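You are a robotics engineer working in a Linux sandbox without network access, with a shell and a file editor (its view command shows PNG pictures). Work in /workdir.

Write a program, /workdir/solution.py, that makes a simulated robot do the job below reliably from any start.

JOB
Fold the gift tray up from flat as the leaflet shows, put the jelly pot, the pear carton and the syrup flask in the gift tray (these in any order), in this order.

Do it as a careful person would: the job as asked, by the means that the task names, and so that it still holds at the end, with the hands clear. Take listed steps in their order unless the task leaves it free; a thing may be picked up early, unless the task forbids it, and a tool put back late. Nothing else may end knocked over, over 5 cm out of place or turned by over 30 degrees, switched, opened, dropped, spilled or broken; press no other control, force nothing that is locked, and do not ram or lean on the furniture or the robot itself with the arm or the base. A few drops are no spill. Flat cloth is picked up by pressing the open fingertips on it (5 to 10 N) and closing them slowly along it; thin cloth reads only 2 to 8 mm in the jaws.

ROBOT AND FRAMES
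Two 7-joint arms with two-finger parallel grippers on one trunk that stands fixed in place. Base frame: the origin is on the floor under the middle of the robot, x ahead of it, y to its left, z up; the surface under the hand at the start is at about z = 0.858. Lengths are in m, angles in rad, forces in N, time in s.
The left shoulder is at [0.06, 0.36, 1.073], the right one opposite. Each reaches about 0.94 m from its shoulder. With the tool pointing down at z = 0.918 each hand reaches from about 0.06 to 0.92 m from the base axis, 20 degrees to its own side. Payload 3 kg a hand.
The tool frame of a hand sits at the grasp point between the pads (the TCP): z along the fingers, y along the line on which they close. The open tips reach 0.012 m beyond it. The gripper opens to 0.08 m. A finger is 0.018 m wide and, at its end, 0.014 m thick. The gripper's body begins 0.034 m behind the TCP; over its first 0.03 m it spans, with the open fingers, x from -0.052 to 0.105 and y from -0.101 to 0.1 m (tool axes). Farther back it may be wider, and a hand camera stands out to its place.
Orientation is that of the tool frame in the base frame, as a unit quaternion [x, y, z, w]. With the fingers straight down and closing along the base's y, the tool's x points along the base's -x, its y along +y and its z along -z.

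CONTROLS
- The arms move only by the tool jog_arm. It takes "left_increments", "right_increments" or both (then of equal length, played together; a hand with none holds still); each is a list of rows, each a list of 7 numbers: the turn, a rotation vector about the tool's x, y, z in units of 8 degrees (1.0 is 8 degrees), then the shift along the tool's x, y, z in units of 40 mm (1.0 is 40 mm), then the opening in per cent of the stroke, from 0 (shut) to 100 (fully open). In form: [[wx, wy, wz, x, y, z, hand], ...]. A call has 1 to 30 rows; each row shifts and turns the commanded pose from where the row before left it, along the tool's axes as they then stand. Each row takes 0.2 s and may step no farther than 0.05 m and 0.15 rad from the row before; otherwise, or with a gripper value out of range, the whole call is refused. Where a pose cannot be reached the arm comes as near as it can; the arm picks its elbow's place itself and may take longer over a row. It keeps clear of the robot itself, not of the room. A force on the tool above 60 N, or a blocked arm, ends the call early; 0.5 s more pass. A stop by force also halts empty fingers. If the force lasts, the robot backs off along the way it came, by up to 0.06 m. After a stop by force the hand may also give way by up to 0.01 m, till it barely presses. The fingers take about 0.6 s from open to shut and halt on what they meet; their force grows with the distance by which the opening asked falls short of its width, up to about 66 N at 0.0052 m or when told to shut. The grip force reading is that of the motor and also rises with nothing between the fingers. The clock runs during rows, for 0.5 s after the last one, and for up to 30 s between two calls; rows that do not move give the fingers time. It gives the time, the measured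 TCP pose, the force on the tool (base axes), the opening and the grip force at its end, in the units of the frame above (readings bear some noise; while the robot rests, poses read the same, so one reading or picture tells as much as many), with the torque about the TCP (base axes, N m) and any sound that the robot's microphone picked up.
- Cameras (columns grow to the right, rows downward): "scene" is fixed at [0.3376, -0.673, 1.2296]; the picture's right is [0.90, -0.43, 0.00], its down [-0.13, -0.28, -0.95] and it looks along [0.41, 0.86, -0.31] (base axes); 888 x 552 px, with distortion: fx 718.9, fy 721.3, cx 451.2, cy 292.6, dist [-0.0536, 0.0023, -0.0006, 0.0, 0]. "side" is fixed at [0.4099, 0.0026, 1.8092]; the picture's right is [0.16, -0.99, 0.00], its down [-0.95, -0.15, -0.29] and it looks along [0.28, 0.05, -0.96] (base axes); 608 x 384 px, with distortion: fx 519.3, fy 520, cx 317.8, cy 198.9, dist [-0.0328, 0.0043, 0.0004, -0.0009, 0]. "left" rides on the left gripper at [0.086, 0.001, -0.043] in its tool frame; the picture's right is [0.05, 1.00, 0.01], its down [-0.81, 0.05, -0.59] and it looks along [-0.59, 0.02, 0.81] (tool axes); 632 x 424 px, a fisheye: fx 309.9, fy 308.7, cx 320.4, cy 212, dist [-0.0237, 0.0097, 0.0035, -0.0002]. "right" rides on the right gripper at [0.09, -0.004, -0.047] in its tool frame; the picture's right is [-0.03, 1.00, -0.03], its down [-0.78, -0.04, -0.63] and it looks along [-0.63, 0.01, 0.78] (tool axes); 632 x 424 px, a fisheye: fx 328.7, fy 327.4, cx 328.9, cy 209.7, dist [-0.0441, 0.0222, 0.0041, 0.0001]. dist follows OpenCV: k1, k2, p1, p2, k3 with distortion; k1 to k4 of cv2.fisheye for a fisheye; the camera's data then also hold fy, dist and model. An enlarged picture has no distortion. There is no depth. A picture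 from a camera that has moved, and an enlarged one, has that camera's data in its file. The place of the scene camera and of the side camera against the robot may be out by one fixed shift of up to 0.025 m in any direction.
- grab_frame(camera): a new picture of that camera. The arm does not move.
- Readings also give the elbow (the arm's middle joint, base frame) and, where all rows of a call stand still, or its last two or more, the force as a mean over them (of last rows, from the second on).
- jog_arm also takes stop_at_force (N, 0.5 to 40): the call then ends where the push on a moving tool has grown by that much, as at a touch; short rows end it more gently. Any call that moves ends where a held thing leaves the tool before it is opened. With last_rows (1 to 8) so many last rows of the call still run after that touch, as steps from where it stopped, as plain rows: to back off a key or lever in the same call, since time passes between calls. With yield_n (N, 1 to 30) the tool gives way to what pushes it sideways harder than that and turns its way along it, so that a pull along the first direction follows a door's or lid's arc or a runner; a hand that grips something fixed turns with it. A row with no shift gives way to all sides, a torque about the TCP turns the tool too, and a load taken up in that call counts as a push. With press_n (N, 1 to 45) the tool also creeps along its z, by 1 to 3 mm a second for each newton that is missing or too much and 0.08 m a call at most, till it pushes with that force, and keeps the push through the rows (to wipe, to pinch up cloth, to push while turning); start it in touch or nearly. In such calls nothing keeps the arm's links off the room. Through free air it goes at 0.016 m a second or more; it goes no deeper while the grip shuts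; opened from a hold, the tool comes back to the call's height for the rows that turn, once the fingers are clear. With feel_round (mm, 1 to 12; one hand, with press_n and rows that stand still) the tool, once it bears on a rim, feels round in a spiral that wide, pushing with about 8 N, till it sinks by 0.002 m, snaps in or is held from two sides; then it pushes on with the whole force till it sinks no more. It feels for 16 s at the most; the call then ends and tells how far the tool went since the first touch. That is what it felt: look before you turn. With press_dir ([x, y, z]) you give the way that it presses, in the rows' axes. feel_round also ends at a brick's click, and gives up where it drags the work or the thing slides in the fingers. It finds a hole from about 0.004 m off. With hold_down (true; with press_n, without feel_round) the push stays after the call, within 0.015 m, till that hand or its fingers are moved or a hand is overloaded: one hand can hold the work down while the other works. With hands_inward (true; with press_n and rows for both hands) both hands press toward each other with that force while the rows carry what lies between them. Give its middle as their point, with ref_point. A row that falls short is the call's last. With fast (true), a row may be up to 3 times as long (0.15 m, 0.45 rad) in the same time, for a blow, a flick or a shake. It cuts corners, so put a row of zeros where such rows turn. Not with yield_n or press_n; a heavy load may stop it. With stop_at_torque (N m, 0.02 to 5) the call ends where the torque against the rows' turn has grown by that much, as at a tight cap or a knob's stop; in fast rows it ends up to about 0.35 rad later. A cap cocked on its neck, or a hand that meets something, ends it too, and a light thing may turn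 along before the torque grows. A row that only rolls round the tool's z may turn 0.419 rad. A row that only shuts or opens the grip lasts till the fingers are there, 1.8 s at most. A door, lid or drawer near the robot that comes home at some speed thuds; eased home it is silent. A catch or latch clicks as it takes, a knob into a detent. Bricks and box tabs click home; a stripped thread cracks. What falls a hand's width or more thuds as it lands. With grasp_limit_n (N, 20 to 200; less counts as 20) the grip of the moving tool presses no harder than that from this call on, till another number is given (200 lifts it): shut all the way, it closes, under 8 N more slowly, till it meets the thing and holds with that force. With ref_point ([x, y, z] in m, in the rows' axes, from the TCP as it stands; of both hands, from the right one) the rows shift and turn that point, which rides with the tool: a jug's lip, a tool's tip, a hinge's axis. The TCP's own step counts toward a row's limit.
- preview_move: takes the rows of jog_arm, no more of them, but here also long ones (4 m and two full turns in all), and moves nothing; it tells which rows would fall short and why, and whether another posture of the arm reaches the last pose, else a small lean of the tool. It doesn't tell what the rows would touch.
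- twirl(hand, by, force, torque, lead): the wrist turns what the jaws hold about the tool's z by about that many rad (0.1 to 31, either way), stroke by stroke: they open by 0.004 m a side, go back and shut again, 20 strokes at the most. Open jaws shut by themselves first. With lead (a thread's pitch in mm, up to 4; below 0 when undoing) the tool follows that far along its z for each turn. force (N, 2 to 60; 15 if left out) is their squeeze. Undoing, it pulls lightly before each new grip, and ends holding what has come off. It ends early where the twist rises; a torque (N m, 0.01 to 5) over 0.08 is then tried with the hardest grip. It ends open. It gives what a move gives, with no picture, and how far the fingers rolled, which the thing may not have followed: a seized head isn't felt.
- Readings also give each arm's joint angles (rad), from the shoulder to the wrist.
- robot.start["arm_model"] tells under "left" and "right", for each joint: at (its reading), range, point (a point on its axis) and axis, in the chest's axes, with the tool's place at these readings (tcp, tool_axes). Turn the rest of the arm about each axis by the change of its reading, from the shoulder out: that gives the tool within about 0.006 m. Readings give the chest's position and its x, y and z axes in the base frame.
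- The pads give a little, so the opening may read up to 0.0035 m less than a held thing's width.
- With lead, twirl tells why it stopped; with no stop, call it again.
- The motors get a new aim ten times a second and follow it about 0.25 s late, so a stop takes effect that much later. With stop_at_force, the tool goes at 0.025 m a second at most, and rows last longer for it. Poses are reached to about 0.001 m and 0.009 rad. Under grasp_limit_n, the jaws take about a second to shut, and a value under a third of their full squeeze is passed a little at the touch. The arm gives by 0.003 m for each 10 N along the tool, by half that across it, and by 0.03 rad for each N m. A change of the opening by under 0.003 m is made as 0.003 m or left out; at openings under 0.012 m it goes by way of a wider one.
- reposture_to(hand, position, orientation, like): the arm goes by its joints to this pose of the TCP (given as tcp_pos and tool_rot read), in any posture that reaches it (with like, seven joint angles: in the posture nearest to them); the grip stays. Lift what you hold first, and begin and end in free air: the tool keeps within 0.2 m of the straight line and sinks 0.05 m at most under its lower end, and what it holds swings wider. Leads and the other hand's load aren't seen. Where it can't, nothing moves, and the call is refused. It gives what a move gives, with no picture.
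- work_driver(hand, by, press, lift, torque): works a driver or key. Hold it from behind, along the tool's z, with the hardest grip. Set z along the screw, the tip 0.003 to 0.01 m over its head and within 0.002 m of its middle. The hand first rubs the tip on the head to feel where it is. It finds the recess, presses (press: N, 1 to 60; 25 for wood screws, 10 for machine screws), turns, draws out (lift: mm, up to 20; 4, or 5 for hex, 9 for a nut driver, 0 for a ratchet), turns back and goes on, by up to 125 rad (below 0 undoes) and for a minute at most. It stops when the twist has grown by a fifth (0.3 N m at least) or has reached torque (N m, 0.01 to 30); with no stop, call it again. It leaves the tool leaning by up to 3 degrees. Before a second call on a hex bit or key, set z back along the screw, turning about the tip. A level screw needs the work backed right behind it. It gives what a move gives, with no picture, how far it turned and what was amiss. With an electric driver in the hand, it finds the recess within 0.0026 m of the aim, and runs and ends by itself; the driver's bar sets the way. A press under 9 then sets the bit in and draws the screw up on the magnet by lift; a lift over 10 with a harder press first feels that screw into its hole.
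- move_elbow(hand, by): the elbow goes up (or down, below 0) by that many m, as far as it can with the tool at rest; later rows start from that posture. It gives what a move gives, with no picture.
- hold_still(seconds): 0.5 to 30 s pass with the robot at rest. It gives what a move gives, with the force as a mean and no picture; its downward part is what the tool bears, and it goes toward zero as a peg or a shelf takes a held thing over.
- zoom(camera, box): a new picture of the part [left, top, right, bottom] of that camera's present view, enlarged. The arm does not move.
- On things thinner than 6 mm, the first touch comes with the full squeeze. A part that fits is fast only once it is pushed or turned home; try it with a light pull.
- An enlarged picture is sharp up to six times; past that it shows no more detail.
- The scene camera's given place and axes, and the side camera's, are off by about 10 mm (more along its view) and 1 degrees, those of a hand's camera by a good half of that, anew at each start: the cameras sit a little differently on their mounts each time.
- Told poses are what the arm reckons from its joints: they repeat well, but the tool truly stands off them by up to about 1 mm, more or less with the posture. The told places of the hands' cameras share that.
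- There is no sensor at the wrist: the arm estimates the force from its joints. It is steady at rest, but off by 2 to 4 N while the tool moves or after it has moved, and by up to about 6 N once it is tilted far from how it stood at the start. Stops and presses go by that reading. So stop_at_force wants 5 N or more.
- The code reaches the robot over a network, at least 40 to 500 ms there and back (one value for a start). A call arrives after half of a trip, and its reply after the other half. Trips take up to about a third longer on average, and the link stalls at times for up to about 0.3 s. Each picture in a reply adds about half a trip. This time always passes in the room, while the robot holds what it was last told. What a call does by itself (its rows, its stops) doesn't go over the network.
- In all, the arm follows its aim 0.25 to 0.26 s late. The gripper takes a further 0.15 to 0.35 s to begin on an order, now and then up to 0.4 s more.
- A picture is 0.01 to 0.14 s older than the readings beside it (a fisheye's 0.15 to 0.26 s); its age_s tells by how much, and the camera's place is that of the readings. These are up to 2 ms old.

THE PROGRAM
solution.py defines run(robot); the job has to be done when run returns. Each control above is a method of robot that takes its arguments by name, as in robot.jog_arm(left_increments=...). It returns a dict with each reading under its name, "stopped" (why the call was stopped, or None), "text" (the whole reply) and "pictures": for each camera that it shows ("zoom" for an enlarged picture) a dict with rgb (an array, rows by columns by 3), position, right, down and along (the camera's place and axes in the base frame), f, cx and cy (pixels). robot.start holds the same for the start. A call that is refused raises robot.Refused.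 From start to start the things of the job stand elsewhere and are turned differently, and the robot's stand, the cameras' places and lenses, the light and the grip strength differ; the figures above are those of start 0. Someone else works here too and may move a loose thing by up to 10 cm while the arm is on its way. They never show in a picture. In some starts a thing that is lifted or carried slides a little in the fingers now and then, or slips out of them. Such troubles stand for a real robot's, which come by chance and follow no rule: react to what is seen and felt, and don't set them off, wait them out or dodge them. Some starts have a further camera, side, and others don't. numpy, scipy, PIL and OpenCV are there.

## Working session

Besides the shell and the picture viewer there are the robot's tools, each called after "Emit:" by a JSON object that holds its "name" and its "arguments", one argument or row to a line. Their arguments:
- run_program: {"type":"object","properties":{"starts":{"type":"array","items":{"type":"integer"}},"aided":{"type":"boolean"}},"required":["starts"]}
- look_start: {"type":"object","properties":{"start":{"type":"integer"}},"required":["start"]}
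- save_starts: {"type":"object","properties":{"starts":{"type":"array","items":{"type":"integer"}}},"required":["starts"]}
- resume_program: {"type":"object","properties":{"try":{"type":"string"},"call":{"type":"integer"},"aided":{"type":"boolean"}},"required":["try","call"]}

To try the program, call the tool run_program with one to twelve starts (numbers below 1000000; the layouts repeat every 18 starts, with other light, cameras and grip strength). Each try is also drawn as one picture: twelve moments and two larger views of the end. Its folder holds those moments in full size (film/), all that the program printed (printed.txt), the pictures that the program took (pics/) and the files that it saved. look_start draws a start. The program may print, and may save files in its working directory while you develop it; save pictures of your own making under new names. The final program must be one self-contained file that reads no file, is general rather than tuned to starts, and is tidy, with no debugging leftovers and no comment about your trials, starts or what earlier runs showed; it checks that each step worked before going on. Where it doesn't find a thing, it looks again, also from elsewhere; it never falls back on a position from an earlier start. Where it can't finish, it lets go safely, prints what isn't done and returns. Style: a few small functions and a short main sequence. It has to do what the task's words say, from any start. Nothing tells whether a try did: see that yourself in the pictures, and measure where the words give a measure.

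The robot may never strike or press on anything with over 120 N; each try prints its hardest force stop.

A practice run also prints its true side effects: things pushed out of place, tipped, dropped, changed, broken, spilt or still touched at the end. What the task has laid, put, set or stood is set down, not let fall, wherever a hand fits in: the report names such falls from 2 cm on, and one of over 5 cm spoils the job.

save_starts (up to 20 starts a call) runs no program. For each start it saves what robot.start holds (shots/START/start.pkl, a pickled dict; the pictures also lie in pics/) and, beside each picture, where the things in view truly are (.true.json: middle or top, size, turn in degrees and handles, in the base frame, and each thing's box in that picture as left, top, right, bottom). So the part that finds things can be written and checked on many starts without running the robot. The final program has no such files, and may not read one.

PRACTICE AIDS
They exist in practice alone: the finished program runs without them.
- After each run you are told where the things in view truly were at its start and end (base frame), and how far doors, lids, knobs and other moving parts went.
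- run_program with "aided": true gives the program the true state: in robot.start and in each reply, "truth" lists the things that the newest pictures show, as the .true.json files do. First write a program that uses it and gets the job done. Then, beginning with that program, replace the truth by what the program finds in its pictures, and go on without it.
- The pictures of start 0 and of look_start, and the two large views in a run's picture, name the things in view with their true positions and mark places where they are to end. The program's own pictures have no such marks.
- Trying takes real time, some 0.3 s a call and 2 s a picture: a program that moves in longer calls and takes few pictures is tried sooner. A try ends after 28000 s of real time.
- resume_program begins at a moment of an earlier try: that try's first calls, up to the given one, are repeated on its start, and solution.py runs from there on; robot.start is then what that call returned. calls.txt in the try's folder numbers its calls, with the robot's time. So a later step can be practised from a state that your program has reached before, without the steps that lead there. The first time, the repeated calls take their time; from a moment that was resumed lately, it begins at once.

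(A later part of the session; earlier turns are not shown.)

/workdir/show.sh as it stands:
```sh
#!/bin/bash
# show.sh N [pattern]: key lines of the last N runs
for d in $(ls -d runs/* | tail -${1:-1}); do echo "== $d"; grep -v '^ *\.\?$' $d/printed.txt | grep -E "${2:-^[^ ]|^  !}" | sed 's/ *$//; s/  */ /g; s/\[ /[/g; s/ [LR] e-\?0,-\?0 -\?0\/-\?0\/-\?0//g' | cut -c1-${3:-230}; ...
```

```bash
cd /workdir && ./show.sh 3 '^[^ ]|^  !' 125 | grep -vE 'find|place|slid|calib|crease_wall|fold_wall'
```

```text
== runs/073_start1
78 fold_ears err [0.4 0.5 -0. ] c0.58 (509.6 293.0 -8.9 z866.5) w 83,84 L e80,80 0/-0/0 R e-35,-40 0/0/0
90 fold_ears err [0.4 0.2 -0.1] c0.53 (512.8 292.4 -9.1 z866.5) w 83,83 L e80,80 0/-0/0 R e78,81 0/0/0
100 raise_end err [0.6 0.8 0. ] c0.49 (513.8 292.8 -9.1 z866.5) w 81,82 L e80,80 34/1/36 R e78,81 0/0/0
110 raise_end err [0.4 0.3 0.1] c0.52 (515.8 296.0 -8.8 z866.5) w 80,80 L e80,80 43/1/36 R e78,81 0/0/0
 ! 113 the left forearm leant on something, up to 9 N
 ! 114 the left forearm leant on something, up to 7 N
 ! 115 left hand out of reach, approached as far as the arm can: row 1 (row 1: the arm would meet the other arm; short by 0.0
lock_end broke off: a pose is out of reach
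 ! 116 the left forearm leant on something, up to 8 N
 ! 117 the left forearm leant on something, up to 9 N
120 lock_end err [0.4 0.4 -0.2] c0.42 (516.8 297.0 -8.3 z866.5) w 81,81 L e80,80 50/3/70 R e78,81 0/0/0
 ! 125 left hand out of reach, approached as far as the arm can: row 1 (row 1: the arm would meet the other arm; short by 0.0
lock_end broke off: a pose is out of reach
130 lock_end err [0.3 0.2 -0.3] c0.41 (518.0 298.6 -8.1 z866.5) w 85,85 L e83,83 50/2/76 R e78,81 0/0/0
 ! 135 left hand out of reach, approached as far as the arm can: row 1 (row 1: the arm would meet the other arm; short by 0.0
lock_end broke off: a pose is out of reach
140 lock_end err [0.5 0.2 -0.1] c0.41 (518.2 298.0 -8.3 z866.5) w 86,86 L e83,83 44/2/76 R e78,81 0/0/0
lock_end broke off: the end wall does not give way
148 lock_end err [0.5 0.2 -0.2] c0.44 (519.6 297.0 -8.3 z866.5) w 85,85 L e83,83 50/2/76 R e78,81 0/0/0
TROUBLE an end wall does not lock
== runs/073_start17
77 fold_ears err [-0.3 -0.5 -0.1] c0.61 (512.0 111.0 8.8 z850.5) w 85,84 L e81,84 0/-0/0 R e-38,-42 0/0/-0
89 fold_ears err [-0.2 -0.2 0. ] c0.51 (513.6 110.8 8.6 z850.5) w 86,86 L e81,84 0/-0/0 R e80,83 0/0/-0
99 raise_end err [-0.2 0.1 0.2] c0.53 (515.4 111.4 8.2 z850.5) w 85,86 L e81,84 35/1/35 R e80,83 0/0/-0
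109 raise_end err [-0.2 0. 0.3] c0.48 (517.4 115.0 8.3 z850.5) w 85,86 L e82,84 44/1/35 R e80,83 0/0/-0
 ! 120 heard: click, click
126 lock_end err [-0.4 -0.2 0. ] c0.49 (520.0 118.0 8.8 z850.5) w 88,88 L e90,90 89/90/89 R e80,82 0/-0/-0
 ! 131 stopped in row 12 (left hand): the force on the tool passed its limit at 60 N (the readings are from after the stop); 
raise_end broke off: stopped in row 12 (left hand): the force on the tool passed its limit at 60 N (the readings are from aft
136 raise_end err [0.3 0. 0.1] c0.48 (523.0 118.0 8.9 z850.5) w 88,88 L e90,90 89/90/89 R e80,82 0/2/24
146 raise_end err [1. -0.3 0.2] c0.41 (526.4 117.8 8.8 z850.5) w 88,88 L e90,90 89/90/89 R e83,83 34/2/34
 ! 153 heard: click, click
163 lock_end err [1.6 0.4 0.1] c0.42 (528.8 116.4 8.8 z850.5) w 88,89 L e90,90 89/90/89 R e90,90 89/89/91
FOLDED 163
173 gift jelly pot 3 0.23 [2 -1 -4 -2 -1]
173 gift pear carton 3 0.36 [0 -1 -1 -1 0] y1
173 gift syrup flask 3 0.31 [-1 0 -11 -2 2]
173 survey err [-0.5 0.3 0. ] c0.34 (531.0 116.2 8.8 z850.5) w 89,89 L e90,90 89/90/89 R e90,90 89/89/91
176 gift pear carton 1 0.28 [0 -1 -1 -1 0] y2
179 took pear carton [-76.2 0. 24. 26. ] gap 58.3/59.2 17.7
183 set [0.3 0.4 -2. ] [0.3 -2.2 0.5]
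194 gift jelly pot 3 0.23 [0 1 -1 1 -1]
194 gift jelly pot 3 0.10 [-125 517 -6 -5 -1]
194 gift pear carton 3 0.17 [6 -658 5 5 0] y-35
194 gift pear carton 3 0.36 [0 -1 1 1 0] y-0
194 gift syrup flask 3 0.29 [-1 0 -11 -1 2]
194 gift syrup flask 3 0.09 [-9 407 -10 0 2]
194 survey err [-0.6 0.2 0. ] c0.31 (531.0 116.2 8.8 z850.5) w 89,89 L e90,90 89/90/89 R e90,90 89/89/91
197 gift jelly pot 1 0.25 [0 1 -1 1 -1]
200 took jelly pot [0 0 24 26] gap 44.2/42.8 17.9
Moving the jelly pot broke off: stopped in row 6 (right hand): the held thing left the tool; the commanded pose is now the me
213 gift jelly pot 3 0.23 [1 0 -1 1 -1]
213 gift jelly pot 3 0.11 [-133 524 -9 -7 -1]
213 gift pear carton 3 0.17 [5 -664 9 9 0] y-41
213 gift pear carton 3 0.37 [0 0 0 0 0] y-0
213 gift syrup flask 3 0.30 [-1 0 -11 -2 2]
213 gift syrup flask 3 0.10 [-28 429 -12 -3 2]
213 survey err [-0.4 0.5 0. ] c0.31 (531.0 116.2 8.8 z850.5) w 89,89 L e90,90 89/90/89 R e90,90 89/89/91
216 gift jelly pot 1 0.25 [0 1 -1 1 -1]
219 took jelly pot [0 0 24 26] gap 43.7/42.8 19.0
223 set [0.3 0.4 -1.1] [0.5 0.3 0.7]
234 gift jelly pot 3 0.13 [21 -536 9 10 -1]
234 gift jelly pot 3 0.30 [-1 -2 -1 1 -1]
234 gift pear carton 3 0.17 [11 -683 -2 -2 0] y-86
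234 gift pear carton 3 0.36 [-1 -1 1 1 0] y-1
234 gift syrup flask 3 0.30 [-2 0 -11 -2 2]
234 gift syrup flask 3 0.11 [-16 340 -9 0 2]
234 survey err [-0.6 0.3 0. ] c0.31 (531.0 116.2 8.8 z850.5) w 89,89 L e90,90 89/90/89 R e90,90 89/89/91
237 gift syrup flask 1 0.28 [1 0 -11 -2 2]
240 took syrup flask [15 0 24 26] gap 23.0/23.5 18.0
244 set [-0.6 -0.3 -12.6] [-0.9 -0.9 0.4]
255 gift jelly pot 3 0.11 [18 -529 11 12 -1]
255 gift jelly pot 3 0.30 [-1 -1 -1 1 -1]
255 gift pear carton 3 0.17 [8 -664 11 11 0] y-80
255 gift pear carton 3 0.36 [-1 -1 1 2 0] y-2
255 gift syrup flask 3 0.09 [290 -424 3 13 2]
255 gift syrup flask 3 0.22 [-2 5 -2 7 2]
255 survey err [-0.5 0.3 0. ] c0.30 (531.0 116.2 8.8 z850.5) w 89,89 L e90,90 89/90/89 R e90,90 89/89/91
DONE 255
== runs/073_start4
80 fold_ears err [0.4 0.1 -0. ] c0.58 (521.6 305.8 -13.0 z855.5) w 85,84 L e81,81 0/0/0 R e-36,-39 0/-0/0
 ! 86 right hand out of reach, approached as far as the arm can: row 7 (row 7: the arm would meet the other arm; short by 0.0
fold_ears broke off: a pose is out of reach
91 fold_ears err [0.4 -0. -0.2] c0.55 (523.4 305.2 -13.0 z855.5) w 85,84 L e81,81 0/0/0 R e81,-39 0/-0/0
 ! 97 right hand out of reach, approached as far as the arm can: row 7 (row 7: the arm would meet the other arm; short by 0.0
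fold_ears broke off: a pose is out of reach
102 fold_ears err [0.5 0.1 -0.2] c0.55 (525.0 304.8 -13.2 z855.5) w 85,84 L e81,81 0/0/0 R e84,-39 0/-0/0
 ! 108 right hand out of reach, approached as far as the arm can: row 7 (row 7: the arm would meet the other arm; short by 0.
fold_ears broke off: a pose is out of reach
113 fold_ears err [0.5 0.3 -0.3] c0.54 (527.2 304.2 -13.4 z855.5) w 84,84 L e81,81 0/0/0 R e86,-39 0/-0/0
 ! 119 right hand out of reach, approached as far as the arm can: row 6 (row 6: the arm would meet the other arm; short by 0.
fold_ears broke off: a pose is out of reach
124 fold_ears err [0.3 -0.8 -0.2] c0.56 (528.6 304.2 -13.7 z855.5) w 82,84 L e81,81 0/0/0 R e87,-39 0/-0/0
TROUBLE fold_ears did not work
```

```bash
cd /workdir && wc -l src/*.py dev/t*.py && cat src/a_base.py
```

```text
  211 src/a_base.py
  167 src/b_see.py
  121 src/c_plan.py
  208 src/d_fold.py
   80 src/e_items.py
  172 src/f_fill.py
   60 dev/t1.py
   47 dev/t2.py
   11 dev/t3.py
   33 dev/t4.py
   50 dev/t5.py
   10 dev/tab.py
   26 dev/topv.py
 1196 total
"""Fold the gift tray up from its flat blank, then stand the pot, the carton and the flask in it.

Lengths are in mm and angles in degrees. The tray's own axes are u (along it, to the robot's
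left), v (across it, away from the robot) and z (up from the table). An end is named by the
sign s of its u, a long wall by the sign w of its v.
"""
from collections import namedtuple
from dataclasses import dataclass, field, replace
from functools import cache
from itertools import product

import cv2
import numpy as np
from scipy import ndimage, optimize
from scipy.spatial import distance
from scipy.spatial.transform import Rotation

UP = np.array([0., 0., 1.])
HAND = {1: "left", -1: "right"}
SHOULDER = {"left": np.array([60, 360, 1073]), "right": np.array([60, -360, 1073])}
TABLE = 860                                 # rough height of the table, until it has been felt
TIP, FINGER, STROKE = 12, 14, 80            # fingertip beyond the TCP, its thickness, full opening
CARD, WALL = 3, 48.5                        # thickness of the card, height of a long wall
HALF_U, HALF_V, EAR_U = 113.2, 66.5, 110    # creases of the end walls, long walls and ears

Pose = namedtuple("Pose", "p R gap")


class Trouble(Exception):
    """A step did not go as planned."""


# ---------------------------------------------------------------- geometry

def unit(v):
    return np.asarray(v, float) / np.linalg.norm(v)


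def cos_sin(angle):
    return np.cos(np.radians(angle)), np.sin(np.radians(angle))


def turn(axis, angle):
    return Rotation.from_rotvec(unit(axis) * np.radians(angle)).as_matrix()


def tool(z, x):
    """Tool axes with the fingers along z and the camera on the side of x."""
    z = unit(z)
    x = unit(x - z * (z @ x))
    return np.column_stack([x, np.cross(z, x), z])


def fingertip(point, R, side, gap, back=0):
    """The pose that puts a tip edge of the finger on that side on point: its pad's, or its back's."""
    x = -9 * np.sign(R[2, 0]) if abs(R[2, 0]) > .05 else 0
    return Pose(point - R @ [x, np.sign(R[:, 1] @ side) * (gap / 2 + back), TIP], R, gap)


def down(yaw=0, tilt=0):
    """Fingers down and camera toward the robot; then turned, and the fingers tilted away from the camera."""
    return turn(UP, yaw) @ turn([0, 1, 0], 180 - tilt)


def slack(hand, p, R):
    """How much farther than that pose the arm could still stretch."""
    way = SHOULDER[hand] - p + 207 * R[:, 2]
    axial = way @ R[:, 2]
    return 700 - np.hypot(axial, np.sqrt(way @ way - axial ** 2) - 88)


def above(hand, pose, height):
    """The pose at that height, drawn in toward the shoulder as far as the arm needs."""
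    p = np.r_[pose.p[:2], height]
    while slack(hand, p, pose.R) < 3:
        p[:2] += unit((SHOULDER[hand] - p)[:2])
    return pose._replace(p=p)


def other(hand):
    return "left" if hand == "right" else "right"


@dataclass
class Tray:
    """Where the tray lies, and how far each of its creases is folded."""
    x: float
    y: float
    yaw: float
    z: float
    folds: dict = field(default_factory=dict)

    @property
    def u(self):
        return np.array([*cos_sin(self.yaw + 90), 0])

    @property
    def v(self):
        return np.array([*cos_sin(self.yaw), 0])

    def at(self, u, v, z):
        return np.array([self.x, self.y, self.z + z]) + u * self.u + v * self.v

    def local(self, points):
        return (points - self.at(0, 0, 0)) @ np.column_stack([self.u, self.v, UP])

    def angle(self, *crease):
        return self.folds.get(crease, 0.)

    def folded(self, folds):
        return replace(self, folds={**self.folds, **folds})


# ---------------------------------------------------------------- moving the arms

class Rig:
    """Moves the hands through absolute poses, and keeps the newest readings."""

    def __init__(self, robot):
        self.robot, self.reply, self.clicked = robot, robot.start, False
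        self.sent = {hand: self.pose(hand) for hand in HAND.values()}
        self.aim = dict(self.sent)
        self.mounts = {hand: np.zeros(6) for hand in HAND.values()}

    def pose(self, hand):
        return Pose(1000 * np.array(self.reply[hand + "_tcp_pos"]),
                    Rotation.from_quat(self.reply[hand + "_tool_rot"]).as_matrix(),
                    float(np.clip(1000 * self.reply[hand + "_finger_gap"], 0, STROKE)))

    def force(self, hand):
        return np.array(self.reply[hand + "_ft_force"])

    def settle(self, *hands):
        """In free air: count further rows from where the hands are, which takes out their error."""
        for hand in hands:
            self.sent[hand] = self.pose(hand)._replace(gap=self.sent[hand].gap)

    def steps(self, paths, step):
        """Cut the paths into rows, as (number of the waypoint, pose of each hand)."""
        here = {hand: self.sent[hand] for hand in paths}
        for k in range(max(map(len, paths.values()))):
            there = {hand: path[min(k, len(path) - 1)] for hand, path in paths.items()}
            shift = {hand: there[hand].p - here[hand].p for hand in paths}
            spin = {hand: Rotation.from_matrix(here[hand].R.T @ there[hand].R).as_rotvec() for hand in paths}
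            n = 1 + int(max(max(np.linalg.norm(shift[h]) / step, np.linalg.norm(spin[h]) / .14) for h in paths))
            for t in np.arange(1, n + 1) / n:
                yield k, {h: Pose(here[h].p + t * shift[h], here[h].R @ Rotation.from_rotvec(t * spin[h]).as_matrix(),
                                  there[h].gap) for h in paths}
            here = there

    def send(self, steps, options):
        rows = {hand + "_increments": [] for hand in steps[0][1]}
        sent = dict(self.sent)
        for _, poses in steps:
            for hand, pose in poses.items():
                p, R, _ = sent[hand]
                spin = Rotation.from_matrix(R.T @ pose.R).as_rotvec(degrees=True)
                rows[hand + "_increments"].append(np.r_[spin / 8, (pose.p - p) @ R / 40, 100 * pose.gap / STROKE].tolist())
                sent[hand] = pose
        self.reply = self.robot.jog_arm(**rows, **options)
        self.sent = sent
        self.clicked |= "click" in self.reply["text"]

    def go(self, paths, step=40, carrying=False, **options):
        """Run each hand through its list of poses. Returns whether a wanted touch ended the move."""
        paths = {**{hand: [aim] for hand, aim in self.aim.items() if np.abs(aim.p - self.sent[hand].p).max() > 2}, **paths}
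        self.aim.update({hand: path[-1] for hand, path in paths.items()})
        todo = list(self.steps(paths, step))
        for _ in range(len(todo) // 30 + 6):
            now, todo = todo[:30], todo[30:]
            self.send(now, options)
            why = self.reply["stopped"]
            if why:
                self.settle(*HAND.values())
            if why and "left the tool" in why and not carrying:
                row = int(why.split("row ")[1].split()[0]) if "row " in why else len(now)
                reached = now[min(row, len(now)) - 1][0]
                paths = {**{hand: [aim] for hand, aim in self.aim.items()},
                         **{hand: path[min(reached, len(path) - 1):] for hand, path in paths.items()}}
                todo = list(self.steps(paths, step))
            elif why or "out of reach" in self.reply["text"]:
                self.aim = dict(self.sent)
                if why and "stop_at_force" in options and "left the tool" not in why:
                    return True
                raise Trouble(why or "a pose is out of reach")
            if not todo:
                return False
        raise Trouble("a move was stopped again and again")

    def rise(self, height):
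        """Lift both hands straight up to that height at least, slowly at first."""
        low = {hand: aim._replace(p=np.r_[self.pose(hand).p[:2], max(aim.p[2], self.pose(hand).p[2])])
               for hand, aim in self.aim.items() if aim.p[2] < height - 5}
        if low:
            self.go({hand: [above(hand, a, min(a.p[2] + z, height)) for z in (0, 6, 14, 30, 1000)]
                     for hand, a in low.items()})

    def hover(self, poses, height, margin=20):
        """Bring the hands over their poses at that height, then down to a margin above them."""
        self.go({hand: [above(hand, a, height), above(hand, a, a.p[2] + margin)] for hand, a in poses.items()})
        self.settle(*poses)

    def view(self, hand):
        return View(hand, self.robot.grab_frame(camera=hand)["pictures"][hand], self.mounts[hand])

    def look(self, poses):
        """Take a picture from each hand's pose, which is given as place and axes."""
        self.rise(min(p[2] for p, _ in poses.values()) - 20)
        self.go({hand: [self.aim[hand]._replace(p=p), Pose(p, R, STROKE)] for hand, (p, R) in poses.items()})
        self.settle(*poses)
        return [self.view(hand) for hand in poses]
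```

```bash
cd /workdir && cat src/b_see.py
```

```text
# ---------------------------------------------------------------- seeing the tray

# A quarter of the flat blank's edges as (u, v) corners, listed by the creases that they swing on.
EDGES = {(): [[(104.7, 48), (104.7, 23)], [(108.8, 23), (108.8, 48)]],
         ("wall",): [[(0, 115), (110, 115)]],
         ("ear", "wall"): [[(111, 112.8), (148, 110.8), (173, 97), (173, 74)]],
         ("outer",): [[(113, 0), (113, 20)], [(113, 51), (113, 66)], [(118, 68.3), (162, 68.3)]],
         ("top", "outer"): [[(160, 0), (160, 64)]],
         ("inner", "top", "outer"): [[(168, 64), (215, 61.2), (215, 50)], [(215, 21), (215, 0)]]}
CREASE_U = {"ear": EAR_U, "outer": HALF_U, "top": 161.2, "inner": 168}


class View:
    """A hand camera's picture. Its mount error is a shift and a turn in the camera's own axes."""

    def __init__(self, hand, picture, mount):
        self.hand, self.lens = hand, picture
        self.rgb = cv2.GaussianBlur(np.asarray(picture["rgb"], np.float32), (0, 0), .8) + 4
        self.red = self.rgb[..., 0] / (self.rgb[..., 0] + self.rgb[..., 1])
        logs = np.log(self.rgb)
        self.tints = logs[..., ::2] - logs[..., 1:2]
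        self.tints -= np.median(self.tints[:len(logs) // 2], axis=(0, 1))
        self.remount(mount)

    def remount(self, mount):
        told = np.column_stack([self.lens[axis] for axis in ("right", "down", "along")])
        self.p = 1000 * np.array(self.lens["position"]) + told @ mount[:3]
        self.R = told @ Rotation.from_rotvec(mount[3:], degrees=True).as_matrix()

    def pixels(self, points):
        x, y, z = np.moveaxis((points - self.p) @ self.R, -1, 0)
        r = np.hypot(x, y) + 1e-9
        t = np.arctan2(r, z)
        scale = t * np.polyval([*self.lens["dist"][::-1], 1], t * t) / r
        return np.stack([self.lens["cx"] + self.lens["f"] * scale * x, self.lens["cy"] + self.lens["fy"] * scale * y], -1)

    def tint(self, points):
        """How much redder and bluer than the wood, which fills most of the view, those points look."""
        return sample(self.tints, self.pixels(points))


def sample(image, pixels):
    """The image's values at those pixels; NaN outside it."""
    flat = pixels.reshape(-1, 2).astype(np.float32)
    grid = np.resize(flat, (len(flat) // 1024 + 1, 1024, 2))
    values = cv2.remap(image, grid, None, cv2.INTER_LINEAR, borderValue=[np.nan] * 4)
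    return values.reshape(-1, *image.shape[2:])[:len(flat)].reshape(pixels.shape[:-1] + image.shape[2:])


def crease_of(panel, s, w):
    return {"wall": (panel, w), "ear": (panel, s, w)}.get(panel, (panel, s))


@cache
def flat_edges(spacing):
    """Along the flat blank's edges: a point, one just beyond the edge and one just over the card."""
    runs = []
    for panels, s, w in product(EDGES, (1, -1), (1, -1)):
        triples = []
        for a, b in (side for corners in EDGES[panels] for side in zip(np.array(corners), corners[1:])):
            n = max(1, round(np.linalg.norm(b - a) / spacing))
            out = np.cross(UP, unit([*(b - a), 0]))
            triples += [np.r_[a + t * (b - a), 0] + [0 * UP, out, UP] for t in (np.arange(n) + .5) / n]
        runs.append(([crease_of(panel, s, w) for panel in panels], np.array(triples) * [s, w, 1]))
    return runs


def edges(tray, spacing=5):
    """Points on the card's edges as it is folded now, the ways out of the card, and its normals."""
    runs = []
    for creases, triples in flat_edges(spacing):
        for crease in creases:
            way = crease[1] * np.eye(3)[int(crease[0] == "wall")]
            pivot = way * CREASE_U.get(crease[0], HALF_V)
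            triples = (triples - pivot) @ turn([way[1], -way[0], 0], tray.angle(*crease)).T + pivot
        runs.append(triples)
    points, beyond, over = np.moveaxis(np.concatenate(runs) @ [tray.u, tray.v, UP], 1, 0)
    return points + tray.at(0, 0, CARD / 2), beyond - points, over - points


def on_face(view, points, normals):
    return points + CARD / 2 * normals * np.sign(((view.p - points) * normals).sum(-1, keepdims=True))


def contrast(views, tray, reach, shifts=np.zeros((1, 3))):
    """How well the red ends at the card's edges, from 0 to 1, for each shift of the tray."""
    points, outs, normals = edges(tray, 5 if reach < 5 else 20)
    drops = []
    for view in views:
        face = on_face(view, points, normals) + shifts[:, None]
        drops.append(sample(view.red, view.pixels(face - reach * outs)) - sample(view.red, view.pixels(face + reach * outs)))
    return np.nan_to_num(np.clip(np.array(drops) / .08, -1, 1)).mean((0, 2))


def search_tray(views, tray, span, swing):
    """Try all places within span of the guess, turned by up to swing."""
    for step in (12, 4):
        ticks = step * np.arange(-(span // step), span // step + 1)
        shifts = np.array(list(product(ticks, ticks, [0])))
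        yaws = tray.yaw + np.arange(-swing, swing + 1, step / 2)
        scores = np.array([contrast(views, replace(tray, yaw=yaw), 1.3 * step, shifts) for yaw in yaws])
        i, j = np.unravel_index(scores.argmax(), scores.shape)
        tray, span, swing = replace(tray, x=tray.x + shifts[j, 0], y=tray.y + shifts[j, 1], yaw=yaws[i]), 20, 8
    return tray


def search_fold(views, tray, crease):
    """Try all angles of one crease; for an end wall, together with those of its inner wall."""
    if crease[0] == "outer":
        shapes = [(a, .1 * b, .9 * b) for a in range(0, 75, 3) for b in range(0, 130, 7)] + [(90, 90, 90)]
        choices = [dict(zip([crease, ("top", crease[1]), ("inner", crease[1])], shape)) for shape in shapes]
    else:
        choices = [{crease: a} for a in range(-80 if crease[0] == "ear" else 0, 100, 2)]
    return max(map(tray.folded, choices), key=lambda choice: contrast(views, choice, 2)[0])


def match_edges(view, tray, reach):
    """For the edge points that show: their numbers, the pixels where the red ends, and the way across."""
    points, outs, normals = edges(tray)
    face = on_face(view, points, normals)
    pixels = view.pixels(face)
    way = (view.pixels(face + np.cross(outs, normals)) - pixels) @ [[0, 1], [-1, 0]]
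    way /= np.linalg.norm(way, axis=1, keepdims=True) + 1e-9
    spread = (way * (view.pixels(face + outs) - pixels)).sum(1, keepdims=True)
    way *= np.sign(spread)
    offsets = np.arange(-reach, reach + .1, .25)
    line = pixels[:, None] + offsets[:, None] * way[:, None]
    drop = np.nan_to_num(sample(view.red, line - 1.5 * way[:, None]) - sample(view.red, line + 1.5 * way[:, None]))
    best = drop.argmax(1)
    seen = np.flatnonzero((drop.max(1) > .04) & (abs(offsets[best]) < reach) & (abs(spread[:, 0]) > .15))
    return seen, line[seen, best[seen]], way[seen]


def fit_tray(views, tray, creases=(), mounts=None):
    """Fit the tray's place and those creases to the edges seen; with mounts, correct these as well."""
    hands = list(mounts or ())
    guess = np.array([tray.x, tray.y, tray.yaw, *(tray.angle(*crease) for crease in creases), *np.zeros(6 * len(hands))])
    leeway = np.array([20] * (3 + len(creases)) + [4, 4, 4, .5, .5, .5] * len(hands))

    def model(x):
        for hand, mount in zip(hands, x[3 + len(creases):].reshape(-1, 6)):
            mounts[hand] = mount
        for view in views if hands else ():
            view.remount(mounts[view.hand])
        return Tray(*x[:3], tray.z, {**tray.folds, **dict(zip(creases, x[3:]))})

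    def misses(x):
        points, _, normals = edges(model(x))
        return np.concatenate([((view.pixels(on_face(view, points[seen], normals[seen])) - pixels) * way).sum(1)
                               for view, (seen, pixels, way) in zip(views, matches)] + [(x - guess) / leeway])

    x = guess
    for reach in (16, 10, 6, 4, 3) if hands else (8, 4, 3):
        matches = [match_edges(view, model(x), reach) for view in views]
        x = optimize.least_squares(misses, x, loss="cauchy", f_scale=reach / 5, x_scale=leeway, max_nfev=12).x
    return model(x)


def read_tray(views, tray, creases=()):
    """Find the tray near where it was, and measure those creases."""
    for span, swing in (120, 36), (12, 6):
        tray = fit_tray(views, search_tray(views, tray, span, swing))
        for crease in creases:
            tray = search_fold(views, tray, crease)
    return fit_tray(views, tray, [*creases, *[("inner", crease[1]) for crease in creases if crease[0] == "outer"]])
```

```bash
cd /workdir && cat src/c_plan.py
```

```text
# ---------------------------------------------------------------- making room

CELL = 4
GRID = np.stack(np.meshgrid(np.arange(200., 1000, CELL), np.arange(-600., 800, CELL), [0.], indexing="ij"), -1)[:, :, 0]
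SURVEY = [((400, 560, 0), (420, 20, 0)), ((420, 300, 0), (400, -280, 0)), ((600, 420, -80), (600, -120, 80))]
# As (u, v): what the hands need while they fold, and what the blank and the hands take up while it slides.
FOLD_ROOM = [(s * u * share, w * v * share) for s, w, share in product((1, -1), (1, -1), (1, .8, .6))
             for u, v in [(300, 0), (300, 35), (265, 70), (265, 110), (220, 135), (190, 190), (140, 210), (60, 240), (0, 240)]]
SLIDE_ROOM = [(s * u, w * v) for s, w in product((1, -1), (1, -1))
              for u, v in [(220, 0), (220, 30), (218, 62), (175, 100), (110, 115), (40, 115)]
              ] + [(225, 100), (-225, -100), (-160, -180)]

# Each cell's distance from the nearest thing, the middle of the board, and points on the other things' feet.
Table = namedtuple("Table", "room board clutter")


def find_blank(rig):
    """Look over the whole table, twice if need be. Returns the blank and the views."""
    for _ in range(2):
        views = [view for poses in SURVEY for view in rig.look(
            {hand: (np.array([x, y, TABLE + 290.]), down(yaw)) for hand, (x, y, yaw) in zip(HAND.values(), poses)})]
        tray = fit_tray(views, search_tray(views, Tray(620, 150, 0, TABLE), 264, 90), mounts=rig.mounts)
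        if contrast(views[-2:], tray, 2)[0] > .3:
            return tray, views
    raise Trouble("the flat tray is not to be seen")


def map_table(views, tray):
    """Find the blue board, and all else on the table that is neither wood nor blank."""
    cells = GRID + UP * tray.z
    tints = np.ma.masked_invalid([view.tint(cells) for view in views])
    tints[np.array([np.linalg.norm(cells - view.p, axis=-1) > 1.8 * (view.p[2] - tray.z) for view in views])] = np.ma.masked
    counts = (abs(tray.local(cells)[..., :2]) > [226, 126]).any(-1) & (cells[..., 0] > 380)
    blue = ndimage.binary_opening((tints[..., 1] - tints[..., 0]).max(0).filled(0) > .55, iterations=2)
    patches = ndimage.label(blue & counts & (np.linalg.norm(cells - tray.at(0, 0, 0), axis=-1) < 480))[0]
    board = (patches == np.bincount(patches[patches > 0], minlength=2)[1:].argmax() + 1)
    odd = np.ma.median(np.hypot(tints[..., 0], tints[..., 1]), 0).filled(0) > .2
    taken = ndimage.binary_opening(odd & counts, iterations=2) | board
    room = CELL * (ndimage.distance_transform_edt(~taken) - ndimage.distance_transform_edt(taken))
    clutter = cells[taken & (CELL * ndimage.distance_transform_edt(~board) > 40)][::3]
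    return Table(room, cells[board].mean(0) if board.any() else tray.at(0, 0, 0) - [0, 300, 0], clutter)


def clearances(room, tray, outline):
    points = tray.at(0, 0, 0) + np.array(outline) @ [tray.u, tray.v]
    return ndimage.map_coordinates(room, ((points - GRID[0, 0]) / CELL).T[:2], order=1, mode="nearest")


def choose_place(room, tray):
    """The place for folding that both arms reach and that has the most room."""
    def worth(place):
        reach = slack("right", place.at(-115, 130, 150), across(place, -1))
        return (min(clearances(room, place, FOLD_ROOM).min(), 45) + 3 * min(reach, 0)
                - .3 * abs(place.x - 500) - .05 * abs(place.y - min(tray.y, 200)) - .6 * abs(place.yaw))

    return max((Tray(*place, tray.z) for place in product((490, 500, 515), range(20, 311, 10), range(-10, 16, 5))), key=worth)


def choose_way(room, tray, goal, diagonal):
    """A way to the goal, bowed as far as it takes to keep the blank off its neighbours."""
    start, end = np.array([[t.x, t.y, t.yaw] for t in (tray, goal)])
    outline = np.array(SLIDE_ROOM) * [diagonal, 1]

    def way(bow):
        return [Tray(*(start + t * (end - start) + 4 * t * (1 - t) * bow * [15, 15, 5]), tray.z) for t in np.linspace(0, 1, 13)]

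    def cost(bow):
        return sum((np.maximum(25 - clearances(room, place, outline), 0) ** 2).sum() for place in way(bow)) + 10 * bow @ bow

    return way(min(map(np.array, product(range(-3, 4), repeat=3)), key=cost))


def notch(tray, s, diagonal, play=12, z=0):
    """A fingertip in a notch between ear and flap; two opposite ones cage the blank without squeezing it."""
    return fingertip(tray.at(s * (173 + play), diagonal * s * (73 + play), z), along(tray, -4 * s), s * tray.u, STROKE)


def slide_blank(rig, room, tray, goal):
    """Feel for the table in two notches, then lead the blank to the goal. Returns the table's height."""
    diagonal = max((1, -1), key=lambda d: min(10, *(slack(HAND[s], *notch(tray, s, d)[:2]) for s in HAND)))

    def cage(*stations):
        return {HAND[s]: [notch(place, s, diagonal, play, z) for place, play, z in stations] for s in HAND}

    def level():
        return np.mean([rig.pose(HAND[s]).p[2] - notch(tray, s, diagonal).p[2] for s in HAND])

    rig.hover({HAND[s]: notch(tray, s, diagonal) for s in HAND}, tray.z + 180, 25)
    if not rig.go(cage((tray, 12, -25)), step=4, stop_at_force=7):
        raise Trouble("the table was not felt")
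    z = level() - 2
    rig.go(cage((tray, 12, z), (tray, 0, z)), step=5)
    rig.go(cage(*[(place, 0, z) for place in choose_way(room, tray, goal, diagonal)], (goal, 10, z)), step=15)
    return tray.z + level() - 1


def calibrate(rig, tray):
    """Seen with the hands turned three ways, the flat blank tells how the cameras truly sit."""
    views = [view for z, left, right in ((170, across(tray, 1), across(tray, -1)), (230, along(tray), along(tray)),
                                         (170, across(tray, 1), slanted(tray)))
             for view in rig.look({"left": (tray.at(140, 0, z), left), "right": (tray.at(-140, 0, z), right)})]
    tray = fit_tray(views, search_tray(views, tray, 48, 12), mounts=rig.mounts)
    return tray, min(contrast([view], tray, 2)[0] for view in views) > .35


def bring_blank(rig):
    """Slide the blank to where both hands can work on it. Returns it and the map of the table."""
    for _ in range(4):
        tray, views = find_blank(rig)
        table = map_table(views, tray)
        goal = choose_place(table.room, tray)
        try:
            goal.z = slide_blank(rig, table.room, tray, goal)
            tray, sure = calibrate(rig, goal)
            if sure and np.abs([tray.x - goal.x, tray.y - goal.y, 2 * (tray.yaw - goal.yaw)]).max() < 15:
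                return tray, table
        except Trouble as trouble:
            print(f"Sliding the blank broke off: {trouble}")
    raise Trouble("the blank could not be brought within reach")
```

```bash
cd /workdir && cat src/d_fold.py
```

```text
# ---------------------------------------------------------------- folding

def across(tray, s, roll=0):
    """Fingers down and closing across the tray, camera toward the end s."""
    return turn(tray.u, roll) @ tool(-UP, s * tray.u)


def slanted(tray, roll=0):
    """The right hand leaning away from the left one, so that both fit over the tray's middle."""
    return turn(tray.u, roll) @ tool(tray.u - UP, tray.u)


def along(tray, roll=0, tilt=0):
    """Fingers down and closing along the tray, camera toward the robot."""
    return turn(tray.u, tilt) @ turn(tray.v, roll) @ tool(-UP, -tray.v)


def steady(tray, u):
    """One finger on the floor at u, the near wall between the jaws."""
    return fingertip(tray.at(u, -30, CARD), across(tray, np.sign(u), 12), tray.v, STROKE, FINGER)


def take_places(rig, tray, worker, start, hold, press):
    """The worker goes to its start while the other hand presses the card onto the table."""
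    holder = other(worker)
    rig.hover({holder: hold, worker: start}, tray.z + 150)
    rig.go({holder: [hold._replace(p=hold.p - UP * press)], worker: [start]}, step=4)


def crease_wall(rig, tray, w, attempt):
    """A flat wall offers no hold: pin it down and tilt the rest of the blank up by its far edge."""
    edge = np.array([2 * HALF_V, 0]) + WALL * np.array(cos_sin(max(tray.angle("wall", -w), 0)))
    radius, slope = np.hypot(*edge), np.degrees(np.arctan2(edge[1], edge[0]))
    under, bite = min(.7 * edge[1], 6), 5 + 1.5 * attempt

    def pad(angle, depth, z):
        c, s = cos_sin(angle + slope)
        point = tray.at(5, w * (HALF_V - radius * c + depth), radius * s - under + z)
        return fingertip(point, across(tray, 1, -3 * w), -w * tray.v, STROKE)

    hold = fingertip(tray.at(-5, w * 99, CARD), slanted(tray, -5 * w), -w * tray.v, 50 if w > 0 else STROKE, FINGER)
    take_places(rig, tray, "left", pad(0, -8, 1.2), hold, 19)
    rig.go({"left": [pad(0, -1, .8), pad(0, 1, -1), pad(0, bite, -1), pad(0, bite, 0)]}, step=3)
    rig.go({"left": [pad(a, bite + .15 * min(a, 20), 1.2) for a in np.linspace(4.2, 42, 10)]}, step=8)
    rig.go({"left": [pad(a, 5, 1.2) for a in (35, 30, 25, 20)] + [pad(20, -20, 0)]}, step=12)


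def fold_wall(rig, tray, w, attempt):
    """Push a long wall up and far over, so that it springs back to about upright."""
    worker = HAND[-w]
    R = slanted(tray) if w > 0 else across(tray, 1)

    def back(out, z):
        gap = np.clip(2 * (15 - out), 0, STROKE if w > 0 else 30)
        return fingertip(tray.at(-w * 30, w * (HALF_V + out), z), R, -w * tray.v, gap, FINGER)

    def arc(angle):
        c, s = cos_sin(angle)
        if angle <= 90:
            return back(WALL * c + 1.5 * s - 4, max(2, WALL * s - 8))
        return back(42 * c - 2.5 * s, 1.5 + 40 * s - 1.5 * c)

    hold = fingertip(tray.at(w * 30, -w * 30, CARD), across(tray, 1, 12) if w > 0 else slanted(tray, -4),
                     w * tray.v, STROKE, FINGER)
    take_places(rig, tray, worker, back(60, 2), hold, 16)
    rig.go({worker: [arc(a) for a in (15, 22, *range(30, 171, 10))]}, step=6)
    for angle in (177, 183, 188, 192):
        if rig.force(worker)[2] < 24:
            rig.go({worker: [arc(angle)]}, step=4)
    rig.go({worker: [arc(a) for a in range(155, 64, -15)]}, step=12)


def fold_ears(rig, tray, s, attempt):
    """Sweep the ears at one end inward, well past square."""
    worker = HAND[s]

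    def tips(w, angle, z):
        c, n = cos_sin(angle)
        off = 1.5 + 9 * abs(n) + FINGER * abs(c)
        return Pose(tray.at(s * (EAR_U + 40 * c + off * n), w * (HALF_V + 2 - 40 * n + off * c), z + TIP), across(tray, s), 0)

    take_places(rig, tray, worker, tips(1, -65, 65), steady(tray, -80 * s), 12)
    for w in (1, -1):
        rig.go({worker: [tips(w, -65, 65), tips(w, -65, 30)]}, step=20)
        rig.go({worker: [tips(w, a, 30) for a in np.linspace(-50, 157, 14)]}, step=12)
        rig.go({worker: [tips(w, a, 30) for a in (120, 95, 70, 55)] + [tips(w, 55, 65)]}, step=20)


def raise_end(rig, tray, s, attempt):
    """Curl the flap's edge up with a pad, take it again from below and swing the end wall up."""
    worker = HAND[s]

    def pad(*points, bite=0):
        return [fingertip(tray.at(s * (u - bite), 0, z), along(tray, -s * np.interp(u, (100, 175), (12, 3))),
                          s * tray.u, np.interp(u, (100, 175), (34, 56))) for u, z in points]

    take_places(rig, tray, worker, *pad((223, 1.2)), steady(tray, -65 * s), 22)
    rig.go({worker: pad((216, .8), (214, -1)) + pad((210.5, -1), (210.5, 0), bite=attempt)}, step=3)
    rig.go({worker: pad((209, 7), (206, 14), (203, 20.5), (199, 27), (192.5, 34), (186, 38), bite=attempt)}, step=10)
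    rig.go({worker: pad((203, 31), (218, 18), (219, 6), (209, 7), (196, 22), (180, 33), (170, 41), (159, 52),
                        (146, 61), (130, 67), (113, 69), (102, 68))}, step=8)
    rig.go({worker: [a._replace(gap=34) for a in pad((130, 70), (160, 72), (185, 74), (190, 110))]}, step=15)


def flap_slopes(tray, s):
    return np.cumsum([tray.angle(panel, s) for panel in ("outer", "top", "inner")])


def lock_end(rig, tray, s, attempt):
    """Roll the inner wall over the ears, pinch it upright and press its tabs into their slots."""
    worker = HAND[s]

    def back(u, z, gap):
        return fingertip(tray.at(s * u, 0, z), along(tray), -s * tray.u, gap, FINGER)

    def jaws(inner, outer, z, tilt=4):
        return Pose(tray.at(s * (inner + outer) / 2, 0, z + TIP), along(tray, 0, tilt), outer - inner)

    if flap_slopes(tray, s)[2] > 135:
        sweep = [back(175, 58, 0), back(130, 58, 20), back(92, 57, 40), jaws(98, 138, 53, 0), jaws(90, 132, 49, 0)]
    else:
        sweep = [back(210, 38, 0), back(160, 64, 0), back(135, 72, 20), back(113, 74, 40), back(95, 70, 50),
                 back(80, 62, 44), jaws(78, 130, 56, 0), jaws(83, 130, 52, 0), jaws(87, 129, 46, 0)]
    take_places(rig, tray, worker, sweep[0], steady(tray, -85 * s), 14)
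    if rig.go({worker: sweep}, step=7, stop_at_force=18):
        raise Trouble("the end wall does not give way")
    # The outer pad keeps off the wall until the step in the finger has passed the wall's top.
    rig.go({worker: [jaws(89, 128, 37, 0), *[jaws(90, 128, 28, 0)] * 2]}, step=4)
    if rig.force(worker)[2] > 42:
        raise Trouble("the inner wall jams")
    rig.go({worker: [jaws(90, 123, 27), jaws(91, 119, 25), jaws(95, 119, 20), jaws(98, 119, 13), jaws(105, 118, 9)]}, step=3)
    # The palm presses on the wall's top. A pinch brings the tabs over their slots, but must not last: it brakes them.
    for z in (0, -4, -7, -10, -12, -14, -16, -18, -20, -22):
        if rig.force(worker)[2] < (43 if rig.clicked else 51):
            pinch = [] if rig.clicked else [jaws(107.5, 115.5, z)] * 4
            rig.go({worker: [jaws(105, 118, z), *pinch, *[jaws(105, 118, z)] * 3]}, step=2)
    z = tray.local(rig.pose(worker).p)[2] - TIP - 1
    rig.go({worker: [jaws(105, 118, z), *[jaws(80, 140, z)] * 4]}, step=4)


def let_go(rig):
    """Stop pushing and open both hands where they are."""
    rig.settle(*HAND.values())
    rig.go({hand: [pose._replace(gap=STROKE)] * 4 for hand, pose in rig.sent.items()})


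def inspect(rig, guesses, creases=(), slant=False):
    """Look at the tray from both ends; if it does not show, again from higher up."""
    tray = guesses[0]
    for height in (170, 240):
        views = rig.look({"left": (tray.at(140, 0, height), across(tray, 1)),
                          "right": (tray.at(-140, 0, height), slanted(tray) if slant else across(tray, -1))})
        seen = max((read_tray(views, guess, creases) for guess in guesses), key=lambda t: contrast(views, t, 2)[0])
        if contrast(views, seen, 2)[0] > .3:
            return seen
    raise Trouble("the tray is not to be seen")


def try_step(rig, tray, step, side, attempt, expected):
    """Do a folding step once, then measure the long walls and the creases that it should have folded."""
    try:
        step(rig, tray, side, attempt)
    except Trouble as trouble:
        print(f"{step.__name__} broke off: {trouble}")
        let_go(rig)
    creases = [("wall", 1), ("wall", -1), *(crease for crease in expected if crease[0] in ("ear", "outer"))]
    return inspect(rig, [tray.folded(expected), tray], creases, slant=step in (crease_wall, fold_wall))


def work(rig, tray, step, side, expected, done):
    """Repeat a folding step until the pictures show that it is done."""
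    for attempt in range(4):
        if not done(tray):
            tray = try_step(rig, tray, step, side, attempt, expected)
    if not done(tray):
        raise Trouble(f"{step.__name__} did not work")
    return tray


def close_end(rig, tray, s):
    """Raise an end wall and lock it, until its tabs are heard to click home."""
    raised = {("outer", s): 36, ("inner", s): 38}
    locked = dict.fromkeys([("outer", s), ("top", s), ("inner", s)], 90)
    rig.clicked = False
    for attempt in range(4):
        tray = work(rig, tray, raise_end, s, raised, lambda t: cos_sin(flap_slopes(t, s))[1] @ [48, 7, 47] > 52)
        tray = try_step(rig, tray, lock_end, s, attempt, locked)
        if rig.clicked:
            return tray.folded({**locked, ("ear", s, 1): 90, ("ear", s, -1): 90})
    raise Trouble("an end wall does not lock")


def fold_tray(rig, tray):
    """The leaflet's order: long walls, ears, then each end wall up and its inner wall over and home."""
    for w in (1, -1):
        tray = work(rig, tray, crease_wall, w, {("wall", w): 15}, lambda t: t.angle("wall", w) > 8)
    for w in (-1, 1):
        upright = {("wall", w): 89, ("ear", 1, w): -38, ("ear", -1, w): -38}
        tray = work(rig, tray, fold_wall, w, upright, lambda t: t.angle("wall", w) > 83)
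    rig.go({"right": [Pose(tray.at(-140, 0, 230), along(tray), STROKE)]})
    for s in HAND:
        ears = {("ear", s, w): 84 for w in (1, -1)}
        tray = work(rig, tray, fold_ears, s, ears, lambda t: min(t.angle(*ear) for ear in ears) > 60)
    for s in HAND:
        tray = close_end(rig, tray, s)
    return tray
```

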